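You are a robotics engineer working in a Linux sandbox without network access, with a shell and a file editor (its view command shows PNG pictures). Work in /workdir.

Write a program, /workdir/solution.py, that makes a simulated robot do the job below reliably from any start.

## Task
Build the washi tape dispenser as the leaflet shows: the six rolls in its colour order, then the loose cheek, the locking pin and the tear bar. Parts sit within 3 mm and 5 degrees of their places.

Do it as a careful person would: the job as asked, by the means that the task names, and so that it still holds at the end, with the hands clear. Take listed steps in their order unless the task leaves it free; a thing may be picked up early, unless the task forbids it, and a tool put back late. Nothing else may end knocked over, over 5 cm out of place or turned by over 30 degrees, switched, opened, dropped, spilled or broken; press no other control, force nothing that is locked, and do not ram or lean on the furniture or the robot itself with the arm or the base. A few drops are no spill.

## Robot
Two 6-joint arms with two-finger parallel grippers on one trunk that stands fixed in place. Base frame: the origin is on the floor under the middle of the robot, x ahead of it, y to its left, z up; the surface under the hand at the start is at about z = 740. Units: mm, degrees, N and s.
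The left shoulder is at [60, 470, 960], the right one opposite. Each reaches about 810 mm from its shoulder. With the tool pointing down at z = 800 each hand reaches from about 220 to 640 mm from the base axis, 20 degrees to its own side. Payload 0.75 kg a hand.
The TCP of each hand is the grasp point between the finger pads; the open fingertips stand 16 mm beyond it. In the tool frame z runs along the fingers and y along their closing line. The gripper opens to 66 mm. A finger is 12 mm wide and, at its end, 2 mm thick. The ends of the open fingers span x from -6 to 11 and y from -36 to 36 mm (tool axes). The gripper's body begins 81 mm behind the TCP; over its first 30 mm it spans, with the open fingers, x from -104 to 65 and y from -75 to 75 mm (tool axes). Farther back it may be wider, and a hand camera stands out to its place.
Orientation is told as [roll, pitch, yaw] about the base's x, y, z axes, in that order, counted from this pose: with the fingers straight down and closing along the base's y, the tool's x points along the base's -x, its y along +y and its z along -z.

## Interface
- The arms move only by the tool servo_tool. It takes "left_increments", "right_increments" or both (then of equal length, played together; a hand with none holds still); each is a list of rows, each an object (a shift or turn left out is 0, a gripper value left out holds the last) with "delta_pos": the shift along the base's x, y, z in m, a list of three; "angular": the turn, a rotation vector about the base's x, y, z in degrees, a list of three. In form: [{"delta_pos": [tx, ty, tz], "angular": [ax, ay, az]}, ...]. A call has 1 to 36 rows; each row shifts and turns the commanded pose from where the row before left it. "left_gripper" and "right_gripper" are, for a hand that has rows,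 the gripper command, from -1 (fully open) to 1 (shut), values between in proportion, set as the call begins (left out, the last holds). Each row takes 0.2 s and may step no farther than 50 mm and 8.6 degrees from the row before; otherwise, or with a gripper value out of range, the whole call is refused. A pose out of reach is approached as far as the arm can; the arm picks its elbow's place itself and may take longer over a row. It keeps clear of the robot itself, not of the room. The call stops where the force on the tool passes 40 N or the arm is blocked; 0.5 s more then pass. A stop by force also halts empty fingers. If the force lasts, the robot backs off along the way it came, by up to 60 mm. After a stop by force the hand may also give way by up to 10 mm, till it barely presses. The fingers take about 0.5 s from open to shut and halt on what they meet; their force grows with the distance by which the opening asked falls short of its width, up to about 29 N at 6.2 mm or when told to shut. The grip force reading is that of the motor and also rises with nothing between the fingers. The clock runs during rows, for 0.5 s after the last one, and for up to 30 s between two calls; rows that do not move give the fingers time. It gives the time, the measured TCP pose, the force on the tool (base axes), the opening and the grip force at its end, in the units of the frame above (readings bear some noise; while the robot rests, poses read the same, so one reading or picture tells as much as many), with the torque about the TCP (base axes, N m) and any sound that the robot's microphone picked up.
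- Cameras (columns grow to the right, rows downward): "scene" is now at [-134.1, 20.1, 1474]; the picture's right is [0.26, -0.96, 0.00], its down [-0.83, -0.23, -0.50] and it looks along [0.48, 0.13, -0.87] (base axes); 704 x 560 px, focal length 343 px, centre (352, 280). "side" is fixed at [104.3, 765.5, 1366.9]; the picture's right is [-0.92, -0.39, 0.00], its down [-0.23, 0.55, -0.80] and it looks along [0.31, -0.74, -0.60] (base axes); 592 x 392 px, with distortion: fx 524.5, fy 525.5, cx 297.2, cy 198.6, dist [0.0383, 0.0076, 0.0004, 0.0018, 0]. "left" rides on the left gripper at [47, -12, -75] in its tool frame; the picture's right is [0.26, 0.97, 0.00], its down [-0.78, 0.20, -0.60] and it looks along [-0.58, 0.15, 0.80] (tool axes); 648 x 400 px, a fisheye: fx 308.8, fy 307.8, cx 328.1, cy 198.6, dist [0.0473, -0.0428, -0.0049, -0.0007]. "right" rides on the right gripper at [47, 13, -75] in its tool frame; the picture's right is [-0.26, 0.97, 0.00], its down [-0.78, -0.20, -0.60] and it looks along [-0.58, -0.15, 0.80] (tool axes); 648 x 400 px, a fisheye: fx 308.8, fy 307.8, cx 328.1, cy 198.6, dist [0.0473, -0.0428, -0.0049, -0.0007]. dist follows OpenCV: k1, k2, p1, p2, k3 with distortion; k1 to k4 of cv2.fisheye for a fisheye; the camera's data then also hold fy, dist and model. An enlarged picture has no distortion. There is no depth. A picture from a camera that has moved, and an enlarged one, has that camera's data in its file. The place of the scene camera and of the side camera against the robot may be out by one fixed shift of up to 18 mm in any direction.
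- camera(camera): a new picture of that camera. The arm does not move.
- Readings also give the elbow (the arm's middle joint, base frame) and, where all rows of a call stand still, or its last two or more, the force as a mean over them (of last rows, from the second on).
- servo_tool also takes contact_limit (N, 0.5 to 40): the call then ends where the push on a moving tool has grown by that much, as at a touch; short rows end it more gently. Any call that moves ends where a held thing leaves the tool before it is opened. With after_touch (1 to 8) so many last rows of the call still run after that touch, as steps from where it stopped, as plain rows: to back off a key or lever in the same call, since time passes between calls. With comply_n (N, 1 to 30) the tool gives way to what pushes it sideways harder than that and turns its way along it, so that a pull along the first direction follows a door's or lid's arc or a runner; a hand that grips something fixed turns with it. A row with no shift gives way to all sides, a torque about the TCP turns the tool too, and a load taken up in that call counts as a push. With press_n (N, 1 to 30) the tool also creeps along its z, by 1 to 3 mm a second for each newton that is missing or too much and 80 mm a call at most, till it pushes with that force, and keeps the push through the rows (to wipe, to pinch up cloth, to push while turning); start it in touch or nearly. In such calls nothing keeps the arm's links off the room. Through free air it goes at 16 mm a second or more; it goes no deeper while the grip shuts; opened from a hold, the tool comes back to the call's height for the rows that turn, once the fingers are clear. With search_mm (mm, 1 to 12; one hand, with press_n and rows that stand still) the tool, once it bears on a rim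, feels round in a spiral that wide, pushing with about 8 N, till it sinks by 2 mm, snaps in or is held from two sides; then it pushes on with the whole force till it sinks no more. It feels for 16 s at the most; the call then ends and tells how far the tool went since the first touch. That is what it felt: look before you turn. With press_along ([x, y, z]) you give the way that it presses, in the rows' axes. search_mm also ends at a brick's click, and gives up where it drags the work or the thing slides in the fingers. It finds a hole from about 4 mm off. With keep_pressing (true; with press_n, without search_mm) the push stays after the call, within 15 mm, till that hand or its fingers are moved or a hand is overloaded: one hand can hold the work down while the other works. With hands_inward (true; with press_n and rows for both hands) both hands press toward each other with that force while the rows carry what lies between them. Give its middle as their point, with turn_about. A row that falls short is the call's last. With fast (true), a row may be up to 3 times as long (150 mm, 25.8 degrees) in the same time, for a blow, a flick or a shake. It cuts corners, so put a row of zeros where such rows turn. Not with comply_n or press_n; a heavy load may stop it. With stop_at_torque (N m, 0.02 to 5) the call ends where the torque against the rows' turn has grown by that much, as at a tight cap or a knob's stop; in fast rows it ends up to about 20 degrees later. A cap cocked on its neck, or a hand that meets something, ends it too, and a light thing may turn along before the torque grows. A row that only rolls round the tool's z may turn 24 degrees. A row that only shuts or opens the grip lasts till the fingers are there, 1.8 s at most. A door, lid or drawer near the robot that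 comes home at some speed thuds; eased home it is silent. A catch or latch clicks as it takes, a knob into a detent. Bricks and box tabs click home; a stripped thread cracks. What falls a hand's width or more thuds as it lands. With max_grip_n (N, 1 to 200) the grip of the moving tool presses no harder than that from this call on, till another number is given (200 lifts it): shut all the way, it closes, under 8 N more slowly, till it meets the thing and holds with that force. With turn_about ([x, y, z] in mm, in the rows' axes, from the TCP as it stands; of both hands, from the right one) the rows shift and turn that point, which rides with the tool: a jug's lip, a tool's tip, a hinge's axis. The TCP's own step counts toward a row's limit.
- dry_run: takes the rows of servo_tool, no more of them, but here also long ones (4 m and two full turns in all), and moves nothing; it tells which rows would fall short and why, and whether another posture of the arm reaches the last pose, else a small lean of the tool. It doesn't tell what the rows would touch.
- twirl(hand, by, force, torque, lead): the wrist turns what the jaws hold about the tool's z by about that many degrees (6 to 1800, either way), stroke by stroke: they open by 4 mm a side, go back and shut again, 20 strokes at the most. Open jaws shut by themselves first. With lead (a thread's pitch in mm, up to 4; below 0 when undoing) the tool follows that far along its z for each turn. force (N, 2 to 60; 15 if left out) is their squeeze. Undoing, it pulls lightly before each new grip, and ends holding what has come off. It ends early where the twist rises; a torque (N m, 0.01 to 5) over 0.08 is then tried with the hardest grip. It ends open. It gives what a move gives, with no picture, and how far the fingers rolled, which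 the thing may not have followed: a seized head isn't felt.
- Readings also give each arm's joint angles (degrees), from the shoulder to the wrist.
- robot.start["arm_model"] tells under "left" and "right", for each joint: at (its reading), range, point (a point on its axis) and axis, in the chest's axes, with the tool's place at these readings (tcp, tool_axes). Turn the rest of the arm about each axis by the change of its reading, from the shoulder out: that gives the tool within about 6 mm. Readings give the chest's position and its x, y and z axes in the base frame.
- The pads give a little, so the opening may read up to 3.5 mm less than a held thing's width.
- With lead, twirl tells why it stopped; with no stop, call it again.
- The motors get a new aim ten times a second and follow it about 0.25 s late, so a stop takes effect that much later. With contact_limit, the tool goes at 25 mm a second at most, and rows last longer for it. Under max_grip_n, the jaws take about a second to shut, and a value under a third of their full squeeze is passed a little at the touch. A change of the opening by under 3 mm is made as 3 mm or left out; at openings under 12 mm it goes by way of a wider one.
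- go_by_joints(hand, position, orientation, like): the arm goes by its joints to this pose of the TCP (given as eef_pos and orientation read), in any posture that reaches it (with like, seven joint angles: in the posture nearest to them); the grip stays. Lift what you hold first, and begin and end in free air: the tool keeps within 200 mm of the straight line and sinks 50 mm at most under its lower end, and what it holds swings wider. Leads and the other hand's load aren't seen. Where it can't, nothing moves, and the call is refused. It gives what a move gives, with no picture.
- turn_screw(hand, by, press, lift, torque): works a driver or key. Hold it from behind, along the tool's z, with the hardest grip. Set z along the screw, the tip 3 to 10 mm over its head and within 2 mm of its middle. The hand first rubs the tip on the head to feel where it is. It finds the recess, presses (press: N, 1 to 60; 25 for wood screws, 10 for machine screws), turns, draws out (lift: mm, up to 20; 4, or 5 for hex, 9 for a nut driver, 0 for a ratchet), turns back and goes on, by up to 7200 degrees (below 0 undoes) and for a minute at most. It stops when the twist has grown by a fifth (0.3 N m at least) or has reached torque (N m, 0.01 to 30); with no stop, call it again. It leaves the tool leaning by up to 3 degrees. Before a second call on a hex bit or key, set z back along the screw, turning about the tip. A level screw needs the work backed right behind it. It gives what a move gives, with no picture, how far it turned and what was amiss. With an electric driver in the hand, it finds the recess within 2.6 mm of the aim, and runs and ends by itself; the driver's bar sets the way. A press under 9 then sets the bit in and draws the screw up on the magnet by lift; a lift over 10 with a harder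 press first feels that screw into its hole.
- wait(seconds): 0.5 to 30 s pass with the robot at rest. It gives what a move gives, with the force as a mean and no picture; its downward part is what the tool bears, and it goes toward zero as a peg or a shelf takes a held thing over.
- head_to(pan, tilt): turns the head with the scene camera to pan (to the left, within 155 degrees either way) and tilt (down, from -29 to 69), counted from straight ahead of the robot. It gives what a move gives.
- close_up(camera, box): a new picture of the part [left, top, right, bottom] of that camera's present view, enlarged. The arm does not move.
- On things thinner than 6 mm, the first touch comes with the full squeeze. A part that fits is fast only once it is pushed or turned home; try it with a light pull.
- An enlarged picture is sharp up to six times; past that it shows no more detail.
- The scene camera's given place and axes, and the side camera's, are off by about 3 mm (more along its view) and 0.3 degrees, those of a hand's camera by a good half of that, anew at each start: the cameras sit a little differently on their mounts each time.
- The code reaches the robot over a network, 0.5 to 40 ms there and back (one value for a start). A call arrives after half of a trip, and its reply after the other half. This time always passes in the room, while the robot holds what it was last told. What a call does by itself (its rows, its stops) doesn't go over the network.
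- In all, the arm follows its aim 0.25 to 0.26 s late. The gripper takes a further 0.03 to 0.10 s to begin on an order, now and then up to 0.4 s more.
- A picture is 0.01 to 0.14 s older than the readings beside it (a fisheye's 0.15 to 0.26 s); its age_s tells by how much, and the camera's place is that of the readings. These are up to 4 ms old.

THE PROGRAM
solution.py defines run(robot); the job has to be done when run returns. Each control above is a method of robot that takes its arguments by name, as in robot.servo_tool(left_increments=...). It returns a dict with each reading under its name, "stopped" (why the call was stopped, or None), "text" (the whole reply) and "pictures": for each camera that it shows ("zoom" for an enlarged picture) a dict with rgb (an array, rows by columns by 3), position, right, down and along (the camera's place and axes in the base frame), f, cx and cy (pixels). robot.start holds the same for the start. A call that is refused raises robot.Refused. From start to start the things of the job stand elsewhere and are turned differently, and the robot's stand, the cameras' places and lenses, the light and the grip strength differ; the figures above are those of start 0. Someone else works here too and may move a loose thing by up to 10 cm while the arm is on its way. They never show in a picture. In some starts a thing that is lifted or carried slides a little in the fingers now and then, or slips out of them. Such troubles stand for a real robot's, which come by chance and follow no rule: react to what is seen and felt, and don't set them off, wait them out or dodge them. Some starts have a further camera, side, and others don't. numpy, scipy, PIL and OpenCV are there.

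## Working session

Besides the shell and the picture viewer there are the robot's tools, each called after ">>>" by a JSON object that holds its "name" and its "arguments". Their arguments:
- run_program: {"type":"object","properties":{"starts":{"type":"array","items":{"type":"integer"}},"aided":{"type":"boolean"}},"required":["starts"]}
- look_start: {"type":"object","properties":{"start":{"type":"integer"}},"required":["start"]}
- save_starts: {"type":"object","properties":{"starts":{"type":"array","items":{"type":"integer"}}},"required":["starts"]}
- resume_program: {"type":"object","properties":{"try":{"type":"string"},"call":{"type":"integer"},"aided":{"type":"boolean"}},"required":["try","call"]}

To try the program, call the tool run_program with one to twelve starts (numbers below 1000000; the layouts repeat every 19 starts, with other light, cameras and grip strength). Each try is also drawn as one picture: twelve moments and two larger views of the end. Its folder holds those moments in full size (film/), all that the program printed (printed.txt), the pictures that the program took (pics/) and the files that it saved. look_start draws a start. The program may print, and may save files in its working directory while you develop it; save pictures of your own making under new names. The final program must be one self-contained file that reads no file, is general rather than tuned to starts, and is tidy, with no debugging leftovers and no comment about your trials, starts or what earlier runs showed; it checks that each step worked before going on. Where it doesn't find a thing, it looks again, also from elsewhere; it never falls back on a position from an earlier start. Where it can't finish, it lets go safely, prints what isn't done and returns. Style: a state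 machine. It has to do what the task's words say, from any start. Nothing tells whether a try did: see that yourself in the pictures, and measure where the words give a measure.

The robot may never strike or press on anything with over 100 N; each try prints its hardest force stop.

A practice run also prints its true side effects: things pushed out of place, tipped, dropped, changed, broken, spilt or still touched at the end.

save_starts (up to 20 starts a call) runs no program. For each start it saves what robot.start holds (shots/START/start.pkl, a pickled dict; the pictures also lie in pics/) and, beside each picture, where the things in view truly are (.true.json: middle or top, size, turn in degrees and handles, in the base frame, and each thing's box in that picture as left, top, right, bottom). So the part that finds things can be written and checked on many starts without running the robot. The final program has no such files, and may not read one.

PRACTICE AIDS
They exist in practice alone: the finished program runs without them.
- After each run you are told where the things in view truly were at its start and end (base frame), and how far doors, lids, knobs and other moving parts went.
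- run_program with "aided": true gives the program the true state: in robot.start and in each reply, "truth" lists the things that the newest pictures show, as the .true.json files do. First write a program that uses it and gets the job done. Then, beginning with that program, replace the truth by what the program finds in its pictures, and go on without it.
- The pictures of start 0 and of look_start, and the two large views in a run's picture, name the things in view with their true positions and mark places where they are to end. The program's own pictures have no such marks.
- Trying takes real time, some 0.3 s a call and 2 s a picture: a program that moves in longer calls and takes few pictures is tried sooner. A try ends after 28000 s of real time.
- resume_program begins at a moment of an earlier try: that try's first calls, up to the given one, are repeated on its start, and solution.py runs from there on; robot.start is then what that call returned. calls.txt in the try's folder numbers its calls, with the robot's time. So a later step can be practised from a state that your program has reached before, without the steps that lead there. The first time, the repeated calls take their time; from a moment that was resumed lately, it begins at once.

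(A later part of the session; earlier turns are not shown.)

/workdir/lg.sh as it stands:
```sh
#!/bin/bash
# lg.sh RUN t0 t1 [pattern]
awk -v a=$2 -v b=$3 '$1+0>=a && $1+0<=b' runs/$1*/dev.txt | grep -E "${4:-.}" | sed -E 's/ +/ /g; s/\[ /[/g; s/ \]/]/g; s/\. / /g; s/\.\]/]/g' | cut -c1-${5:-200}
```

>>> {"name": "run_program", "arguments": {"starts": [0,1,5,6,8,10]}}

```text
start 0: the program ran to its end; ended at 1289 s after 934 calls; force stops 0; side effects: none; picture: runs/020_start0/film.png
truly, at the start (base frame, mm): dispenser stand middle [383.0, -12.0, 782.0], turned 162.0 degrees; washi roll middle [288.0, -195.0, 767.0], turned -67.0 degrees; washi roll middle [380.0, 260.0, 767.0], turned -74.0 degrees; washi roll middle [350.0, 366.0, 767.0], turned -74.0 degrees; washi roll middle [309.0, -246.0, 767.0], turned -67.0 degrees; washi roll middle [365.0, 313.0, 767.0], turned -74.0 degrees; washi roll middle [267.0, -144.0, 767.0], turned -67.0 degrees; loose cheek middle [549.0, -203.0, 776.0], turned -105.0 degrees; locking pin middle [532.0, 168.0, 790.0], turned -76.0 degrees; tear bar middle [507.0, 263.0, 776.0], turned -76.0 degrees; roll rest middle [288.0, -195.0, 745.0], turned -67.0 degrees; roll rest middle [365.0, 313.0, 745.0], turned -74.0 degrees; parts block middle [513.0, 241.0, 753.0], turned -76.0 degrees; leaflet middle [729.0, 47.0, 873.0], turned -83.0 degrees
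truly, at the end (base frame, mm): dispenser stand middle [329.0, -23.0, 782.0], turned 161.0 degrees; washi roll middle [376.0, -47.0, 794.0], turned 71.0 degrees; washi roll middle [361.0, -42.0, 794.0], turned 71.0 degrees; washi roll middle [346.0, -37.0, 794.0], turned 71.0 degrees; washi roll middle [332.0, -32.0, 794.0], turned -109.0 degrees; washi roll middle [317.0, -27.0, 794.0], turned -109.0 degrees; washi roll middle [301.0, -22.0, 794.0], turned 71.0 degrees; loose cheek middle [290.0, -6.0, 788.0], turned 161.0 degrees; locking pin middle [532.0, 168.0, 790.0], turned -76.0 degrees; tear bar middle [507.0, 263.0, 776.0], turned -76.0 degrees; roll rest middle [365.0, 314.0, 745.0], turned -74.0 degrees; roll rest middle [289.0, -195.0, 745.0], turned -68.0 degrees; parts block middle [513.0, 241.0, 753.0], turned -76.0 degrees
[cheek c643 n88] insert: the cheek does not go in
[cheek c759 n105] insert: the stand is not where it was
[pin c868 n121] pick: the pin is not where it was
[pin c884 n124] pick: the pin is not where it was
[pin c903 n127] pick: the pin is not where it was
[pin c919 n130] pick: the pin is not where it was
Not in place: pin, tear bar
calls 934 looks 132 cpu 137

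start 1: the program ran to its end; ended at 1588 s after 1132 calls; force stops 0; side effects: none; picture: runs/020_start1/film.png
truly, at the start (base frame, mm): dispenser stand middle [354.0, 107.0, 782.0], turned -93.0 degrees; washi roll middle [290.0, -133.0, 767.0], turned -116.0 degrees; washi roll middle [301.0, 322.0, 767.0], turned -62.0 degrees; washi roll middle [249.0, 419.0, 767.0], turned -62.0 degrees; washi roll middle [266.0, -183.0, 767.0], turned -116.0 degrees; washi roll middle [275.0, 370.0, 767.0], turned -62.0 degrees; washi roll middle [314.0, -84.0, 767.0], turned -116.0 degrees; loose cheek middle [472.0, -116.0, 776.0], turned -80.0 degrees; locking pin middle [384.0, 258.0, 790.0], turned -117.0 degrees; tear bar middle [428.0, 345.0, 776.0], turned -117.0 degrees; roll rest middle [290.0, -133.0, 745.0], turned -116.0 degrees; parts block middle [418.0, 325.0, 753.0], turned -117.0 degrees; roll rest middle [275.0, 370.0, 745.0], turned -62.0 degrees; leaflet middle [659.0, 94.0, 873.0], turned -89.0 degrees
truly, at the end (base frame, mm): dispenser stand middle [288.0, 79.0, 782.0], turned -86.0 degrees; washi roll middle [291.0, 131.0, 794.0], turned 4.0 degrees; washi roll middle [292.0, 116.0, 794.0], turned -176.0 degrees; washi roll middle [294.0, 99.0, 794.0], turned 4.0 degrees; washi roll middle [294.0, 84.0, 794.0], turned 4.0 degrees; washi roll middle [296.0, 68.0, 794.0], turned -176.0 degrees; washi roll middle [297.0, 53.0, 794.0], turned -176.0 degrees; loose cheek middle [288.0, 34.0, 788.0], turned -82.0 degrees; locking pin middle [299.0, 24.0, 798.0], turned 172.0 degrees; tear bar middle [457.0, 67.0, 756.0], turned 179.0 degrees; roll rest middle [279.0, 372.0, 745.0], turned -62.0 degrees; parts block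 middle [424.0, 322.0, 753.0], turned -117.0 degrees; roll rest middle [290.0, -134.0, 745.0], turned -117.0 degrees
[blue roll c26 n3] draw_near: the stand is not where it was
[tear bar c753 n120] insert: the tear bar does not go in
[tear bar c880 n142] insert: the stand is not where it was
[tear bar c899 n145] carry: the stand is not where it was
[tear bar c1086 n173] insert: the tear bar does not go in
[tear bar c1102 n176] carry: the stand is not where it was
Not in place: tear bar
calls 1132 looks 177 cpu 282

start 5: the program ran to its end; ended at 2023 s after 1509 calls; force stops 0; side effects: none; picture: runs/020_start5/film.png
truly, at the start (base frame, mm): dispenser stand middle [469.0, 38.0, 782.0], turned -15.0 degrees; washi roll middle [387.0, -257.0, 767.0], turned -93.0 degrees; washi roll middle [416.0, 270.0, 767.0], turned -54.0 degrees; washi roll middle [351.0, 359.0, 767.0], turned -54.0 degrees; washi roll middle [384.0, -312.0, 767.0], turned -93.0 degrees; washi roll middle [384.0, 314.0, 767.0], turned -54.0 degrees; washi roll middle [390.0, -202.0, 767.0], turned -93.0 degrees; loose cheek middle [578.0, -92.0, 776.0], turned -97.0 degrees; locking pin middle [631.0, 275.0, 790.0], turned -90.0 degrees; tear bar middle [630.0, 373.0, 776.0], turned -90.0 degrees; roll rest middle [387.0, -257.0, 745.0], turned -93.0 degrees; roll rest middle [384.0, 314.0, 745.0], turned -54.0 degrees
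truly, at the end (base frame, mm): dispenser stand middle [302.0, 23.0, 781.0], turned -16.0 degrees; washi roll middle [253.0, 44.0, 792.0], turned 71.0 degrees; washi roll middle [268.0, 40.0, 793.0], turned -73.0 degrees; washi roll middle [283.0, 35.0, 793.0], turned -70.0 degrees; washi roll middle [298.0, 31.0, 793.0], turned 70.0 degrees; washi roll middle [313.0, 27.0, 793.0], turned -71.0 degrees; washi roll middle [328.0, 22.0, 794.0], turned 71.0 degrees; loose cheek middle [342.0, 9.0, 788.0], turned -16.0 degrees; locking pin middle [356.0, 15.0, 798.0], turned 135.0 degrees; tear bar middle [280.0, -5.0, 798.0], turned -16.0 degrees; roll rest middle [386.0, 315.0, 745.0], turned -53.0 degrees; roll rest middle [380.0, -257.0, 745.0], turned -95.0 degrees
[blue roll c34 n4] draw_near: the fingers are held up at the stand
[green roll c411 n53] pick: the green roll does not come free
[cheek c842 n113] insert: the cheek does not go in
[pin c1210 n163] insert: the stand is not where it was
[tear bar c1411 n183] pick: the tear bar does not come free
The dispenser is built.
calls 1509 looks 197 cpu 224

start 6: the program ran to its end; ended at 1193 s after 889 calls; force stops 0; side effects: none; picture: runs/020_start6/film.png
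truly, at the start (base frame, mm): dispenser stand middle [396.0, 57.0, 782.0], turned -44.0 degrees; washi roll middle [250.0, -263.0, 767.0], turned -79.0 degrees; washi roll middle [297.0, 246.0, 767.0], turned -109.0 degrees; washi roll middle [333.0, 350.0, 767.0], turned -109.0 degrees; washi roll middle [260.0, -317.0, 767.0], turned -79.0 degrees; washi roll middle [315.0, 298.0, 767.0], turned -109.0 degrees; washi roll middle [240.0, -209.0, 767.0], turned -79.0 degrees; loose cheek middle [495.0, -201.0, 776.0], turned -51.0 degrees; locking pin middle [430.0, 251.0, 790.0], turned -98.0 degrees; tear bar middle [443.0, 348.0, 776.0], turned -98.0 degrees; roll rest middle [250.0, -263.0, 745.0], turned -79.0 degrees; roll rest middle [315.0, 298.0, 745.0], turned -109.0 degrees; parts block middle [440.0, 325.0, 753.0], turned -98.0 degrees; leaflet middle [682.0, -40.0, 873.0], turned -90.0 degrees
truly, at the end (base frame, mm): dispenser stand middle [296.0, 43.0, 782.0], turned -52.0 degrees; washi roll middle [271.0, 88.0, 794.0], turned -142.0 degrees; washi roll middle [279.0, 76.0, 794.0], turned 38.0 degrees; washi roll middle [289.0, 64.0, 794.0], turned 38.0 degrees; washi roll middle [298.0, 52.0, 794.0], turned 38.0 degrees; washi roll middle [308.0, 40.0, 794.0], turned -142.0 degrees; washi roll middle [317.0, 28.0, 794.0], turned -142.0 degrees; loose cheek middle [322.0, 6.0, 788.0], turned -53.0 degrees; locking pin middle [336.0, 3.0, 798.0], turned -157.0 degrees; tear bar middle [222.0, 28.0, 742.0], turned 128.0 degrees; roll rest middle [316.0, 298.0, 745.0], turned -110.0 degrees; parts block middle [438.0, 326.0, 753.0], turned -98.0 degrees; roll rest middle [249.0, -263.0, 745.0], turned -80.0 degrees
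[tear bar c834 n131] insert: the tear bar does not go in
[green roll c859 n132] prepare: no arm can take the green roll
[green roll c865 n134] prepare: no arm can take the green roll
[green roll c871 n136] prepare: no arm can take the green roll
[green roll c877 n138] prepare: no arm can take the green roll
[green roll c883 n140] prepare: no arm can take the green roll
Not in place: green roll, tear bar
calls 889 looks 142 cpu 183

start 8: the program ran to its end; ended at 1212 s after 863 calls; force stops 0; side effects: none; picture: runs/020_start8/film.png
truly, at the start (base frame, mm): dispenser stand middle [470.0, 52.0, 782.0], turned 10.0 degrees; washi roll middle [383.0, -336.0, 767.0], turned -108.0 degrees; washi roll middle [343.0, 256.0, 767.0], turned -58.0 degrees; washi roll middle [285.0, 350.0, 767.0], turned -58.0 degrees; washi roll middle [366.0, -389.0, 767.0], turned -108.0 degrees; washi roll middle [314.0, 303.0, 767.0], turned -58.0 degrees; washi roll middle [399.0, -284.0, 767.0], turned -108.0 degrees; loose cheek middle [389.0, -179.0, 776.0], turned -63.0 degrees; locking pin middle [484.0, 171.0, 790.0], turned -98.0 degrees; tear bar middle [498.0, 268.0, 776.0], turned -98.0 degrees; roll rest middle [383.0, -336.0, 745.0], turned -108.0 degrees; roll rest middle [314.0, 303.0, 745.0], turned -58.0 degrees; parts block middle [495.0, 246.0, 753.0], turned -98.0 degrees
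truly, at the end (base frame, mm): dispenser stand middle [299.0, -6.0, 782.0], turned 11.0 degrees; washi roll middle [247.0, -8.0, 794.0], turned 101.0 degrees; washi roll middle [262.0, -6.0, 794.0], turned -79.0 degrees; washi roll middle [276.0, -3.0, 794.0], turned -79.0 degrees; washi roll middle [292.0, 0.0, 794.0], turned 101.0 degrees; washi roll middle [307.0, 3.0, 794.0], turned -79.0 degrees; washi roll middle [323.0, 6.0, 794.0], turned 101.0 degrees; loose cheek middle [343.0, 0.0, 788.0], turned 11.0 degrees; locking pin middle [352.0, 11.0, 798.0], turned -94.0 degrees; tear bar middle [296.0, -38.0, 800.0], turned 11.0 degrees; roll rest middle [315.0, 303.0, 745.0], turned -57.0 degrees; roll rest middle [380.0, -335.0, 745.0], turned -108.0 degrees; parts block middle [495.0, 246.0, 753.0], turned -98.0 degrees
[pin c536 n71] pick: the pin is not where it was
[orange roll c838 n112] prepare: no arm can take the orange roll
[orange roll c843 n114] prepare: no arm can take the orange roll
[orange roll c848 n116] prepare: no arm can take the orange roll
[orange roll c853 n118] prepare: no arm can take the orange roll
[tear bar c858 n120] prepare: no arm can take the tear bar
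Not in place: orange roll, cheek, tear bar
calls 863 looks 122 cpu 152

start 10: the program ran to its end; ended at 1092 s after 775 calls; force stops 0; side effects: none; picture: runs/020_start10/film.png
truly, at the start (base frame, mm): dispenser stand middle [466.0, 13.0, 782.0], turned 94.0 degrees; washi roll middle [357.0, -252.0, 767.0], turned -101.0 degrees; washi roll middle [325.0, 210.0, 767.0], turned -90.0 degrees; washi roll middle [326.0, 320.0, 767.0], turned -90.0 degrees; washi roll middle [346.0, -306.0, 767.0], turned -101.0 degrees; washi roll middle [325.0, 265.0, 767.0], turned -90.0 degrees; washi roll middle [367.0, -198.0, 767.0], turned -101.0 degrees; loose cheek middle [479.0, -204.0, 776.0], turned -107.0 degrees; locking pin middle [506.0, 194.0, 790.0], turned -98.0 degrees; tear bar middle [520.0, 291.0, 776.0], turned -98.0 degrees; roll rest middle [325.0, 265.0, 745.0], turned -90.0 degrees; roll rest middle [357.0, -252.0, 745.0], turned -101.0 degrees; parts block middle [516.0, 269.0, 753.0], turned -98.0 degrees; leaflet middle [711.0, 138.0, 873.0], turned -96.0 degrees
truly, at the end (base frame, mm): dispenser stand middle [347.0, -44.0, 782.0], turned 95.0 degrees; washi roll middle [345.0, -96.0, 794.0], turned 5.0 degrees; washi roll middle [343.0, -81.0, 794.0], turned 5.0 degrees; washi roll middle [342.0, -65.0, 794.0], turned -175.0 degrees; washi roll middle [341.0, -50.0, 794.0], turned 5.0 degrees; washi roll middle [339.0, -35.0, 794.0], turned -175.0 degrees; washi roll middle [338.0, -18.0, 794.0], turned 5.0 degrees; loose cheek middle [346.0, -1.0, 788.0], turned 95.0 degrees; locking pin middle [335.0, 11.0, 798.0], turned 132.0 degrees; tear bar middle [380.0, -56.0, 804.0], turned -85.0 degrees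; roll rest middle [328.0, 265.0, 745.0], turned -89.0 degrees; roll rest middle [355.0, -252.0, 745.0], turned -101.0 degrees; parts block middle [515.0, 269.0, 753.0], turned -99.0 degrees
[pin c495 n69] pick: the pin is not where it was
[pin c526 n73] pick: the left arm stopped: stopped in row 3 (left hand): the held thing left the tool; the commanded pose is now the measured one
[pin c568 n79] carry: the stand is not where it was
[tear bar c760 n105] prepare: no arm can take the tear bar
[tear bar c765 n107] prepare: no arm can take the tear bar
[tear bar c770 n109] prepare: no arm can take the tear bar
Not in place: tear bar
calls 775 looks 111 cpu 120
```

```bash
cat /workdir/p1_nodraw.txt
```

```text
 0  383  -12   162 | r1.1 l0.7 l0.6 r0.6 l0.6 r0.6 r0.1 l0.1 l0.1 519 537 534 583 8s
 1  354  107   -93 | l1.9 l0.7 l0.8 r2.1 l0.7 l0.8 r0.6 l0.0 l0.0 540 470 572 607 9s
 2  496   44   -81 | r5.4 l6.0l1.5 l6.9l2.4 r1.8 l6.5r2.1 r1.4 r3.8 l2.8 l0.2 686 616 626 630 15s
 3  387  -21   -48 | r1.2 r1.1 lT8.7r0.6 r0.7 r4.3 r1.1 r1.5 l1.8 l0.2 676 625 551 518 19s
 4  393  107    69 | rT8.1l1.1 l0.6 l0.6 rT7.6l0.6 l0.6 l5.2 rT7.0l0.0 l0.4 l0.0 454 510 752 701 19s
 5  469   38   -15 | r5.6l1.6 l5.1l1.1 l5.8l1.7 r4.8 l6.4l2.4 r4.1 r2.6 l1.7 l0.8 668 637 698 636 26s
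 6  396   57   -44 | r1.5 l3.8 l3.8 r1.0 l3.8 r1.0 r1.6 l0.5 l0.0 619 567 620 588 19s
 7  451   55    94 | rT8.1l1.1 l0.6 l0.6 rT7.6l0.6 l0.6 rT7.6l0.6 rT7.0l0.0 l0.4 l0.6 500 569 719 698 45s
 8  470   52    10 | INF l2.5 l2.5 rT9.5l2.5 l2.5 rT9.5l2.5 INF l1.7 l1.4 634 629 736 666 21s
 9  417   10   -66 | r1.2 l5.8r1.0 l6.9r0.8 r0.7 l6.9r0.8 r0.7 r0.5 l1.7 l0.0 670 605 567 556 24s
10  466   13    94 | r6.4l1.3 l1.0 l0.8 r5.6l0.7 l0.6 r7.1 rT7.5l0.5 l0.2 l2.0 540 609 692 675 16s
11  498   59   -76 | l6.3l1.9 r4.6 l6.8l2.1 r3.1 l7.2l2.7 r1.8 r1.3 l2.1 l0.2 680 610 645 643 24s
12  425   -1    94 | r4.4l1.2 l0.8 l0.8 r3.4 l0.7 r3.4 INF l0.0 l1.1 521 590 658 638 21s
13  475    6   145 | r1.4 l1.5 l1.2 r1.0 l0.7 r1.0 rT7.2l0.2 l0.4 l0.9 539 587 621 661 7s
14  513   42   -19 | r12.1l3.7 r9.6l2.3 r10.7l3.1 r8.6 r7.7 r7.6 r8.3 l3.9 l0.9 702 664 728 667 20s
15  471   49  -144 | r5.5l1.2 l0.7 l0.7 r2.0 l0.8 r1.2 rT9.0l1.5 l0.4 l0.0 589 553 576 643 10s
16  528  -29    63 | rT9.3l2.3 l2.0 l1.8 rT8.8l1.8 l1.8 rT8.5l1.5 INF l1.8 INF 653 705 724 682 18s
17  378   54    82 | l2.4 l0.7 l1.2 rT9.4l1.3 l0.7 l2.5 rT11.0l3.4 l0.0 l0.0 460 527 692 653 22s
18  410   -4   109 | r2.9 l0.9 l0.6 r1.5 l0.6 r1.5 rT8.6l0.0 l0.0 l0.6 503 571 631 626 9s
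```

```bash
cd /workdir && grep -n "== prepare tear bar" runs/020_start*/dev.txt | head -20 | cut -c1-90;  ./lg.sh 020_start8 1020 1190 'look|feel|plan|inspect' 220 | sed -E 's/ \[[^]]*\] \| stand/ | stand/; s/ w [0-9.]+$//' | tail -42
```

```text
runs/020_start1/dev.txt:257: 820.1 == prepare tear bar call 585
runs/020_start1/dev.txt:397:1295.5 == prepare tear bar call 932
runs/020_start10/dev.txt:281: 964.1 == prepare tear bar call 667
runs/020_start10/dev.txt:318:1084.0 == prepare tear bar call 760
runs/020_start10/dev.txt:324:1084.0 == prepare tear bar call 765
runs/020_start10/dev.txt:330:1084.0 == prepare tear bar call 770
runs/020_start5/dev.txt:484:1843.1 == prepare tear bar call 1389
runs/020_start5/dev.txt:500:1904.3 == prepare tear bar call 1429
runs/020_start6/dev.txt:267: 872.5 == prepare tear bar call 615
runs/020_start8/dev.txt:258: 995.3 == prepare tear bar call 689
runs/020_start8/dev.txt:338:1188.8 == prepare tear bar call 858
1058.5 look 94 c727 | tear bar 0.76/277 | stand 0.90/189 [0.2 0 -0.6 -0.1 0.2 0] at [-12.4 -31.4 64.7]
1064.0 feel True 4 [0.3 -1 1.5 -0.3 -0 0.1] F [-4.8, 10.5, -1.5]
1064.0 look 95 c732 | tear bar 0.77/287 | stand 0.90/190 [-0.2 0.3 0.5 -0.3 0.1 0] at [-13.3 -33.1 61.2]
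1069.3 feel True 4 [0.2 0.3 1.8 -0.2 -0.2 -0.1] F [4.1, -10.4, 12.3]
1069.3 look 96 c737 | tear bar 0.73/434 | stand 0.93/190 [-0.3 -0.1 -0.5 -0.2 0.1 -0] at [-12.6 -32 61.1]
1076.5 feel True 4 [0.4 -1.4 0.4 -0.4 -0.2 -0] F [1.9, -3.9, 2.2]
1076.5 look 97 c742 | tear bar 0.81/307 | stand 0.86/224 [0.2 -0.2 -0.1 -0.1 0.1 0] at [-12.5 -33.9 59.4]
1081.9 feel True 4 [-0.2 -0.5 0.5 -0.2 0 0.2] F [-1.5, 1.0, 2.0]
1081.9 look 98 c747 | tear bar 0.80/295 | stand 0.94/247 [-0.1 -0 0.4 -0 0.1 0] at [-13.6 -32.8 60.2]
1088.2 feel False 5 [-0.4 1.6 -1 0.6 0.2 -0.6] F [-4.0, 8.7, -2.5]
1088.2 look 99 c753 | tear bar 0.79/286 | stand 0.93/246 [-0.1 0 -0.7 -0.1 0 -0] at [-12.8 -30.1 65.3]
1091.4 feel True 2 [0 0.3 0.3 0.1 0.2 -0.3] F [3.1, -7.9, -2.3]
1091.4 look 100 c756 | tear bar 0.77/288 | stand 0.93/240 [0.1 0 0.4 -0 -0 0] at [-12.6 -31.6 68]
1100.2 feel True 7 [-0.1 0.9 -0.6 0.3 -0 0.1] F [-0.6, 2.1, -3.0]
1100.2 look 101 c764 | tear bar 0.82/304 | stand 0.85/221 [-0.3 -0.3 -0.4 -0.2 -0.3 -0.1] at [-14 -30.9 57.5]
1105.6 feel True 4 [-0.4 -0.3 0.1 0 -0.1 -0] F [4.1, -9.5, -1.6]
1105.6 look 102 c769 | tear bar 0.85/315 | stand 0.92/234 [-0.1 0.2 0.3 -0.2 0.1 0.1] at [-14 -32.3 59.5]
1111.0 feel True 4 [-0.1 -0.8 -3.1 0 -0 0.3] F [1.8, -6.1, 6.6]
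1111.0 look 103 c774 | tear bar 0.90/341 | stand 0.92/234 [-0.4 -0.2 -0.2 -0.2 -0.2 0] at [-14.5 -33 55.6]
1117.4 feel True 5 [1.2 1.1 1.3 -0.1 -0.3 -0.1] F [-3.2, 8.0, 4.1]
1117.4 look 104 c780 | tear bar 0.90/344 | stand 0.89/229 [0.1 -0.1 0.2 0.1 0.2 -0] at [-11.3 -31.6 60.6]
1123.7 feel False 5 [1 -1.1 6.6 -0.7 0.2 -0.7] F [5.5, -11.9, 4.5]
1123.7 look 105 c786 | tear bar 0.93/368 | stand 0.88/231 [-0.3 -0.4 0.9 0 -0.1 0] at [-13.2 -33.5 57.1]
1131.2 feel False 6 [-1.6 -1.2 1.4 0 0.1 -0.1] F [-3.7, 9.2, -1.8]
1131.2 look 106 c793 | tear bar 0.95/389 | stand 0.87/225 [-0 -0.8 -1.3 -0.3 0 -0.3] at [-16.6 -34.3 50.3]
1141.0 feel False 8 [-1.6 -1.5 -1.6 -0.2 -0 -0.1] F [1.3, -6.2, -1.4]
1141.0 look 107 c802 | tear bar 0.95/381 | stand 0.91/214 [-0.5 -0.5 0.3 -0.5 0.1 -0.1] at [-15.6 -33.9 48.9]
1146.4 feel True 4 [-0.7 -1.7 1.1 -0.4 -0.1 -0] F [-0.3, -7.4, 1.7]
1146.4 look 108 c807 | tear bar 0.95/381 | stand 0.86/199 [-0.5 -0 -0 -0.1 0.1 -0] at [-14.2 -33.8 51.5]
1152.8 feel True 5 [-1 -0 -0.8 0 -0.2 -0.1] F [-2.4, 2.6, 0.1]
1152.8 look 109 c813 | tear bar 0.97/380 | stand 0.89/215 [0.3 -1.8 0.2 -0 0.1 0] at [-14.7 -33.8 43.8]
1159.4 feel True 5 [-1.1 -0.5 -0.4 0.1 0.1 0] F [-3.0, -0.7, 0.0]
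1159.4 look 110 c819 | tear bar 0.97/384 | stand 0.78/195 [-0 -1.2 0.1 -0.1 -0.1 -0] at [-14.9 -33.7 44.1]
1163.5 feel True 3 [-0.6 0.2 -0.3 0.2 0 0] F [-5.0, 2.3, 0.9]
1163.5 look 111 c823 | tear bar 0.97/393 | stand 0.83/200 [-0.3 -2.1 -0.1 -0.1 -0.2 -0.2] at [-14.3 -33.8 44.3]
1171.3 feel False 5 [17.1 12.7 -14.6 2.1 -0.6 -0.1] F [-0.2, -12.4, 0.3]
1188.8 inspect 112 blue roll [0.3 0 0.5] yellow roll [0 -0.3 0] red roll [-0.4 -0 -0.4] green roll [0.1 -1.1 1.1] purple roll [-0.1 0.5 -2.2] orange roll [-1.1 -3.2 3.8] OFF cheek [2.8 0.8 -1.8] OFF pin [1 -0.1 1.4] tear
1188.8 inspect 113 blue roll [0.3 0 0.5] yellow roll [-0.1 -0.2 -0] red roll [-0.5 0.1 -0.4] green roll [-0.1 -1.1 1.1] purple roll [-0.1 0.4 -2.2] orange roll [-2.6 -0.2 3.2] OFF cheek [2.8 0.7 -1.8] OFF pin [1 -0.2 1.4
1188.8 inspect 115 blue roll [0.2 0.1 0.5] yellow roll [-0.1 -0.1 -0] red roll [-0.6 0.2 -0.5] green roll [-0.1 -1 1.1] purple roll [-0.1 0.3 -2.2] orange roll [-2.7 0.1 3.1] OFF cheek [2.9 0.6 -1.8] OFF pin [1 -0.2 1.4]
1188.8 inspect 117 blue roll [0.2 0.1 0.5] yellow roll [-0.1 -0 -0] red roll [-0.7 0.2 -0.5] green roll [-0.1 -0.9 1.1] OFF purple roll [-0.1 0.3 -2.2] orange roll [-2.7 0.1 3] OFF cheek [2.9 0.6 -1.8] OFF pin [1 -0.1 1.
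1188.8 inspect 119 blue roll [0.2 0.1 0.5] yellow roll [-0.2 0 -0] red roll [-0.8 0.2 -0.5] green roll [-0 -0.9 1.1] OFF purple roll [-0.1 0.2 -2.2] orange roll [-2.7 0.1 2.9] OFF cheek [2.9 0.6 -1.7] OFF pin [1 -0.1 1.4
1188.8 inspect 121 blue roll [0.2 0.1 0.5] yellow roll [-0.2 0 -0.1] red roll [-0.8 0.3 -0.5] green roll [-0 -0.9 1.1] OFF purple roll [-0.1 0.1 -2.2] orange roll [-2.7 0.1 2.9] OFF cheek [3 0.5 -1.7] OFF pin [1 -0.1 1.4
```

```bash
cd /workdir; wc -l src/*.py; cat src/50_arm.py
```

```text
   81 src/10_geom.py
   78 src/20_mesh.py
   26 src/25_palette.py
   95 src/27_parts.py
  261 src/30_vision.py
  241 src/40_world.py
  241 src/50_arm.py
  293 src/60_plan.py
  358 src/70_job.py
   94 src/90_dev.py
 1768 total
# ---------------------------------------------------------------- an arm

DOWN = turn(y=180)
# Sections of a finger in tool axes: z, x from and to, y from and to (counted from the pad).
FINGER = np.array([(15.5, -3, 8, 0, 2.5), (-10, -11, 12.5, 0, 12.5), (-35, -19, 17, 6, 22), (-40, -22, 27, 5, 28),
                   (-70, -22, 24, 6, 28)])
PALM = np.vstack([box_points(centre, half, 0, 18) for centre, half in (
    ((0, 0, -90.5), (35, 75, 20.5)), ((-67, 0, -108), (37, 23, 27)), ((47.5, 0, -82.5), (17.5, 25, 17.5)),
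    ((0, 0, -170), (35, 30, 60)))])


def finger_mesh(side):
    return Mesh(solid(2, [(z, np.array([(a, c), (b, c), (b, d), (a, d)]) * (1, side)) for z, a, b, c, d in FINGER], BLACK))


def finger_points():
    points = []
    for z in np.r_[15.5:-20:-3.5, -25:-71:-7.5]:
        a, b, c, d = (np.interp(-z, -FINGER[:, 0], column) for column in FINGER.T[1:])
        points += [(x, y, z) for x in (a, (a + b) / 2, b) for y in (c, d)]
    return np.array(points)


class Arm:
    """One arm with its hand camera.

    The joint readings are off by unknown amounts, which a Kalman filter learns from the hand camera:
    bias holds six joint offsets, a shift, and a six-fold remainder that fades as the hand moves on.
    The joints are soft and stick, so each command leads by their droop, by their play along the way
    they are to go, and by a share of the misses so far.
    """

    UPPER, FOREARM, HAND = (59.55, 0, 300), 300.0, 199.7
    LOW, HIGH = np.array([-170, -98, 25, -165, 12, -169]), np.array([170, 67.5, 168, 165, 122, 169])
    PLAY, STILL = np.array([0.13, 0.84, 0.48, 0.16, 0.25, 0.15]), np.array([0.025, 0.025, 0.03, 0.06, 0.06, 0.1])
    REMAINDER = np.array([1.5, 1.5, 1.5, 0.5, 0.5, 0.5])
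    UNKNOWN = np.diag(np.r_[0.8, 1.2, 2.5, 3, 2.5, 3, 7, 7, 2, REMAINDER] ** 2)
    PAD = finger_points()

    def __init__(self, robot, name):
        side = 1 if name == 'left' else -1
        self.robot, self.name = robot, name
        self.shoulder = np.array(robot.start['chest position']) + (60, 470 * side, 0)
        self.signs = np.array([-side, 1, 1, -side, 1, -side])
        self.home = shift(290, 450 * side, 1030) @ DOWN
        self.tool = Node(name, shift())
        self.camera = Node('camera', shift(), self.tool)
        self.fingers = [Node('finger', shift(), self.tool, finger_mesh(s)) for s in (1, -1)]
        self.grip, self.held, self.white = Node('grip', shift(), self.tool), None, None
        self.bias = np.zeros(15)
        self.spread = self.UNKNOWN.copy()
        self.note(robot.start)
        self.aim = pose(self.frames(self.joints)[-1][:3, 3], DOWN[:3, :3])
        self.lead = np.r_[self.droop(self.aim)[:3], 0, 0, 0]
        self.learn(self.sensitivity()[:3], np.zeros(3), np.full(3, 9.0))

    # kinematics

    def frames(self, joints):
        """The frame after each joint, and the tool's."""
        out, t = [], pose(self.shoulder)
        for k, offset in enumerate((0, 0, self.UPPER, (0, 0, self.FOREARM), 0, 0)):
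            t = t @ pose(offset, rot((0, joints[k], 0) if k in (1, 2, 4) else (0, 0, joints[k])))
            out.append(t)
        return out + [t @ shift(z=self.HAND)]

    def jacobian(self, joints):
        *frames, tool = self.frames(joints)
        axes = np.array([frame[:3, 1 if k in (1, 2, 4) else 2] for k, frame in enumerate(frames)])
        levers = tool[:3, 3] - np.array(frames)[:, :3, 3]
        return np.hstack([np.radians(np.cross(axes, levers)), axes]).T

    def tool_at(self, joints):
        """Where the tool truly is at these joint readings."""
        return changed(self.frames(joints + self.bias[:6])[-1], self.bias[9:] + np.r_[self.bias[6:9], 0, 0, 0])

    def solve(self, tools):
        """The joint readings that put the tool at these true poses; not a number where none do."""
        tools = np.asarray(tools)
        axes = rot(-self.bias[12:]) @ tools[..., :3, :3]
        wrist = tools[..., :3, 3] - self.bias[6:9] - self.bias[9:12] - self.HAND * axes[..., 2] - self.shoulder
        x, y, z = np.moveaxis(wrist, -1, 0)
        upper, bend = np.hypot(*self.UPPER[::2]), np.arctan2(*self.UPPER[::2])
        cosine = (x * x + y * y + z * z - upper ** 2 - self.FOREARM ** 2) / (2 * upper * self.FOREARM)
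        elbow, waist = np.arccos(np.where(np.abs(cosine) < 1, cosine, np.nan)), np.arctan2(y, x)
        lift = np.arctan2(np.hypot(x, y), z) - np.arctan2(self.FOREARM * np.sin(elbow), upper + self.FOREARM * np.cos(elbow))
        cw, sw, cp, sp = np.cos(waist), np.sin(waist), np.cos(lift + elbow), np.sin(lift + elbow)
        forearm = np.moveaxis(np.array([[cw * cp, sw * cp, -sp], [-sw, cw, 0 * cw], [cw * sp, sw * sp, cp]]), (0, 1), (-2, -1))
        m = np.moveaxis(forearm @ axes, (-2, -1), (0, 1))
        joints = [waist, lift - bend, elbow + bend, np.arctan2(m[1, 2], m[0, 2]), np.arccos(np.clip(m[2, 2], -1, 1)),
                  np.arctan2(m[2, 1], -m[2, 0])]
        return np.degrees(np.stack(joints, -1)) - self.bias[:6]

    def spare(self, joints):
        """Degrees left to the nearer limit of each joint."""
        return np.nan_to_num(np.minimum(joints - self.LOW, self.HIGH - joints), nan=-99)

    def room(self, joints, opening, things):
        """The least clearance of hand and forearm at these joint readings."""
        tool, elbow = self.tool_at(joints), self.frames(joints + self.bias[:6])[2][:3, 3]
        finger = self.PAD + (0, opening / 2, 0)
        points = np.vstack([apply(tool, np.vstack([finger, finger * (1, -1, 1), PALM])),
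                            np.linspace(apply(tool, (0, 0, -self.HAND)), elbow, 8)])
        return clearance(points, np.repeat([1.0, 7.0, 50.0], [2 * len(finger), len(PALM), 8]), things)

    # what the readings and the camera tell

    def note(self, reply):
        angles = np.delete(reply[self.name + '_joint angles'], 2) * self.signs
        turned = Rotation.from_euler('xyz', reply[self.name + '_orientation'], degrees=True).as_matrix()
        miss = change(self.frames(angles)[-1], pose(reply[self.name + '_eef_pos'], turned) @ DOWN)
        rows = np.vstack([np.eye(6), self.jacobian(angles)])
        self.joints = angles + np.linalg.lstsq(rows, np.r_[np.zeros(6), miss], rcond=None)[0]
        self.opening = reply[self.name + '_gripper_width']
        self.tool.local = self.tool_at(self.joints)
        for finger, side in zip(self.fingers, (1, -1)):
            finger.local = shift(y=side * self.opening / 2)

    def sensitivity(self):
        return np.hstack([self.jacobian(self.joints + self.bias[:6]), np.eye(6, 3), np.eye(6)])

    def doubt(self):
        """How far the tool may be from where it is thought to be."""
        rows = self.sensitivity()
        return np.sqrt(np.diag(rows @ self.spread @ rows.T) + np.repeat([0.7, 0.3], 3) ** 2)

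    def learn(self, rows, miss, noise):
        gain = self.spread @ rows.T @ np.linalg.inv(rows @ self.spread @ rows.T + np.diag(noise ** 2))
        self.bias += gain @ miss
        self.spread -= gain @ rows @ self.spread

    def mistrust(self):
        """What was learned may have come from a thing that had been moved."""
        self.spread += self.UNKNOWN / 3

    def seen_at(self, where, doubt):
        self.learn(self.sensitivity(), change(self.tool_at(self.joints), where), doubt + np.repeat([0.5, 0.15], 3))
        self.bias[9:] += change(self.tool_at(self.joints), where)
        self.tool.local = self.tool_at(self.joints)

    def picture(self):
        picture = self.robot.close_up(camera=self.name, box=[124, 0, 524, 400])['pictures']['zoom']
        self.camera.local = inv(self.frames(self.joints)[-1]) @ camera_pose(picture)
        view = View(picture, self.camera, self.white)
        self.white = view.white
        return view

    # moving

    def droop(self, tool):
        """How the tool hangs below its command and tips out of it."""
        out = (tool[:3, 3] - self.shoulder) * (1, 1, 0)
        return np.r_[0, 0, -0.04 * np.linalg.norm(out), 0.0036 * np.cross((0, 0, 1), out) - 0.74 * tool[:3, 1]]

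    def command(self, aims, opening=None):
        """Sends the command through these joint positions."""
        rows, before = [], self.tool.local
        for aim in aims:
            aim = self.frames(aim)[-1]
            aim = changed(aim, self.lead - self.droop(aim))
            step = change(self.aim, aim)
            count = int(max(gap(self.aim, aim) / (45, 8))) + 1
            rows += [{'delta_pos': (step[:3] / count / 1000).tolist(), 'angular': (step[3:] / count).tolist()}] * count
            self.aim = aim
        grip = {} if opening is None else {self.name + '_gripper': float(np.clip(1 - opening / 33, -1, 1))}
        for first in range(0, len(rows), 36):
            reply = self.robot.servo_tool(**{self.name + '_increments': rows[first:first + 36]}, **grip)
            self.note(reply)
            if reply['stopped']:
                self.aim = self.frames(self.joints)[-1]
                self.aim = changed(self.aim, self.lead - self.droop(self.aim))
                break
        keep = np.exp(-np.linalg.norm(change(before, self.tool.local) / np.repeat([200, 60], 3)))
        fade = np.r_[np.ones(9), np.full(6, keep)]
        self.bias *= fade
        self.spread = self.spread * np.outer(fade, fade) + np.diag((1 - fade ** 2) * np.r_[np.zeros(9), self.REMAINDER ** 2])
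        self.tool.local = self.tool_at(self.joints)
        if reply['stopped']:
            raise Trouble(f"the {self.name} arm stopped: {reply['stopped']}")

    def follow(self, path, gain=0.8, most=8.0, opening=None):
        """Runs through these joint readings, then leads by a share of the miss more, up to most mm."""
        if self.spare(np.array(path)).min() < -2:
            raise Trouble(f'the {self.name} arm cannot reach there')
        aims, at, way = [], self.joints, np.zeros(6)
        for joints in path:
            moves = np.abs(joints - at) > self.STILL
            at, way = np.where(moves, joints, at), np.where(moves, np.sign(joints - at), way)
            play = self.PLAY + (0, 0.47 * np.sin(np.radians(joints[1])), 0, 0, 0, 0)
            aims += [joints + way * play] if aims else [self.joints + way * play, joints + way * play]
        self.command(aims + aims[-1:], opening)
        miss = change(self.frames(self.joints)[-1], self.frames(path[-1])[-1])
        self.lead = self.lead + miss * min(gain, most / (np.linalg.norm(miss[:3]) + 1e-6))

    def straight(self, goal, stride):
        """Poses on the straight way from the tool to the goal."""
        start = self.tool.pose
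        count = int(max(gap(start, goal) / (stride, stride / 3))) + 1
        return [changed(start, change(start, goal) * k / count) for k in range(1, count + 1)]

    def go(self, goal, within=1.5):
        """Goes straight to a pose through free air."""
        for _ in range(4):
            self.follow(self.solve(self.straight(goal, 12)), 0.6)
            if (gap(self.tool.pose, goal) < (within, within / 2)).all():
                break

    def feel(self, goal, stride, within=0.9):
        """Goes to a pose in short steps, with a few newtons at most. Tells whether nothing held it up."""
        way = self.straight(goal, stride)
        for where in way:
            lags, lead = [], self.lead
            while len(lags) < 4 and min(lags, default=np.inf) > (within if where is way[-1] else 2.2):
                self.follow([self.solve(where)], 0.3, 1.0)
                lags.append(gap(self.tool.pose, where)[0])
            if min(lags) > 2.2:
                self.lead = lead
                self.rest()
                return False
        return True

    def drag(self, goal):
        """Draws something heavy to a pose: the command runs ahead till the load follows."""
        way, lead = self.straight(goal, 8), self.lead
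        for where in way + way[-1:] * 4:
            self.follow([self.solve(where)], 0.5, 4.0)
            if gap(self.tool.pose, goal)[0] < 6 or gap(self.tool.pose, where)[0] > 30:
                break
        self.lead = lead

    def take(self, part, grasp, seat):
        """The part rides between the fingers, which have centred it and set it square when the tool was at seat."""
        off = change(shift(), inv(seat) @ part.pose @ grasp)
        self.grip.local, self.held = changed(shift(), off * (1, 0, 1, 0, 1, 0)), part
        part.parent, part.local = self.grip, inv(grasp)

    def rest(self, opening=None, rows=2):
        """Takes the lead off the command, so that the arm stays without pressing, and sets the fingers."""
        self.command([self.joints] * rows, opening)
```

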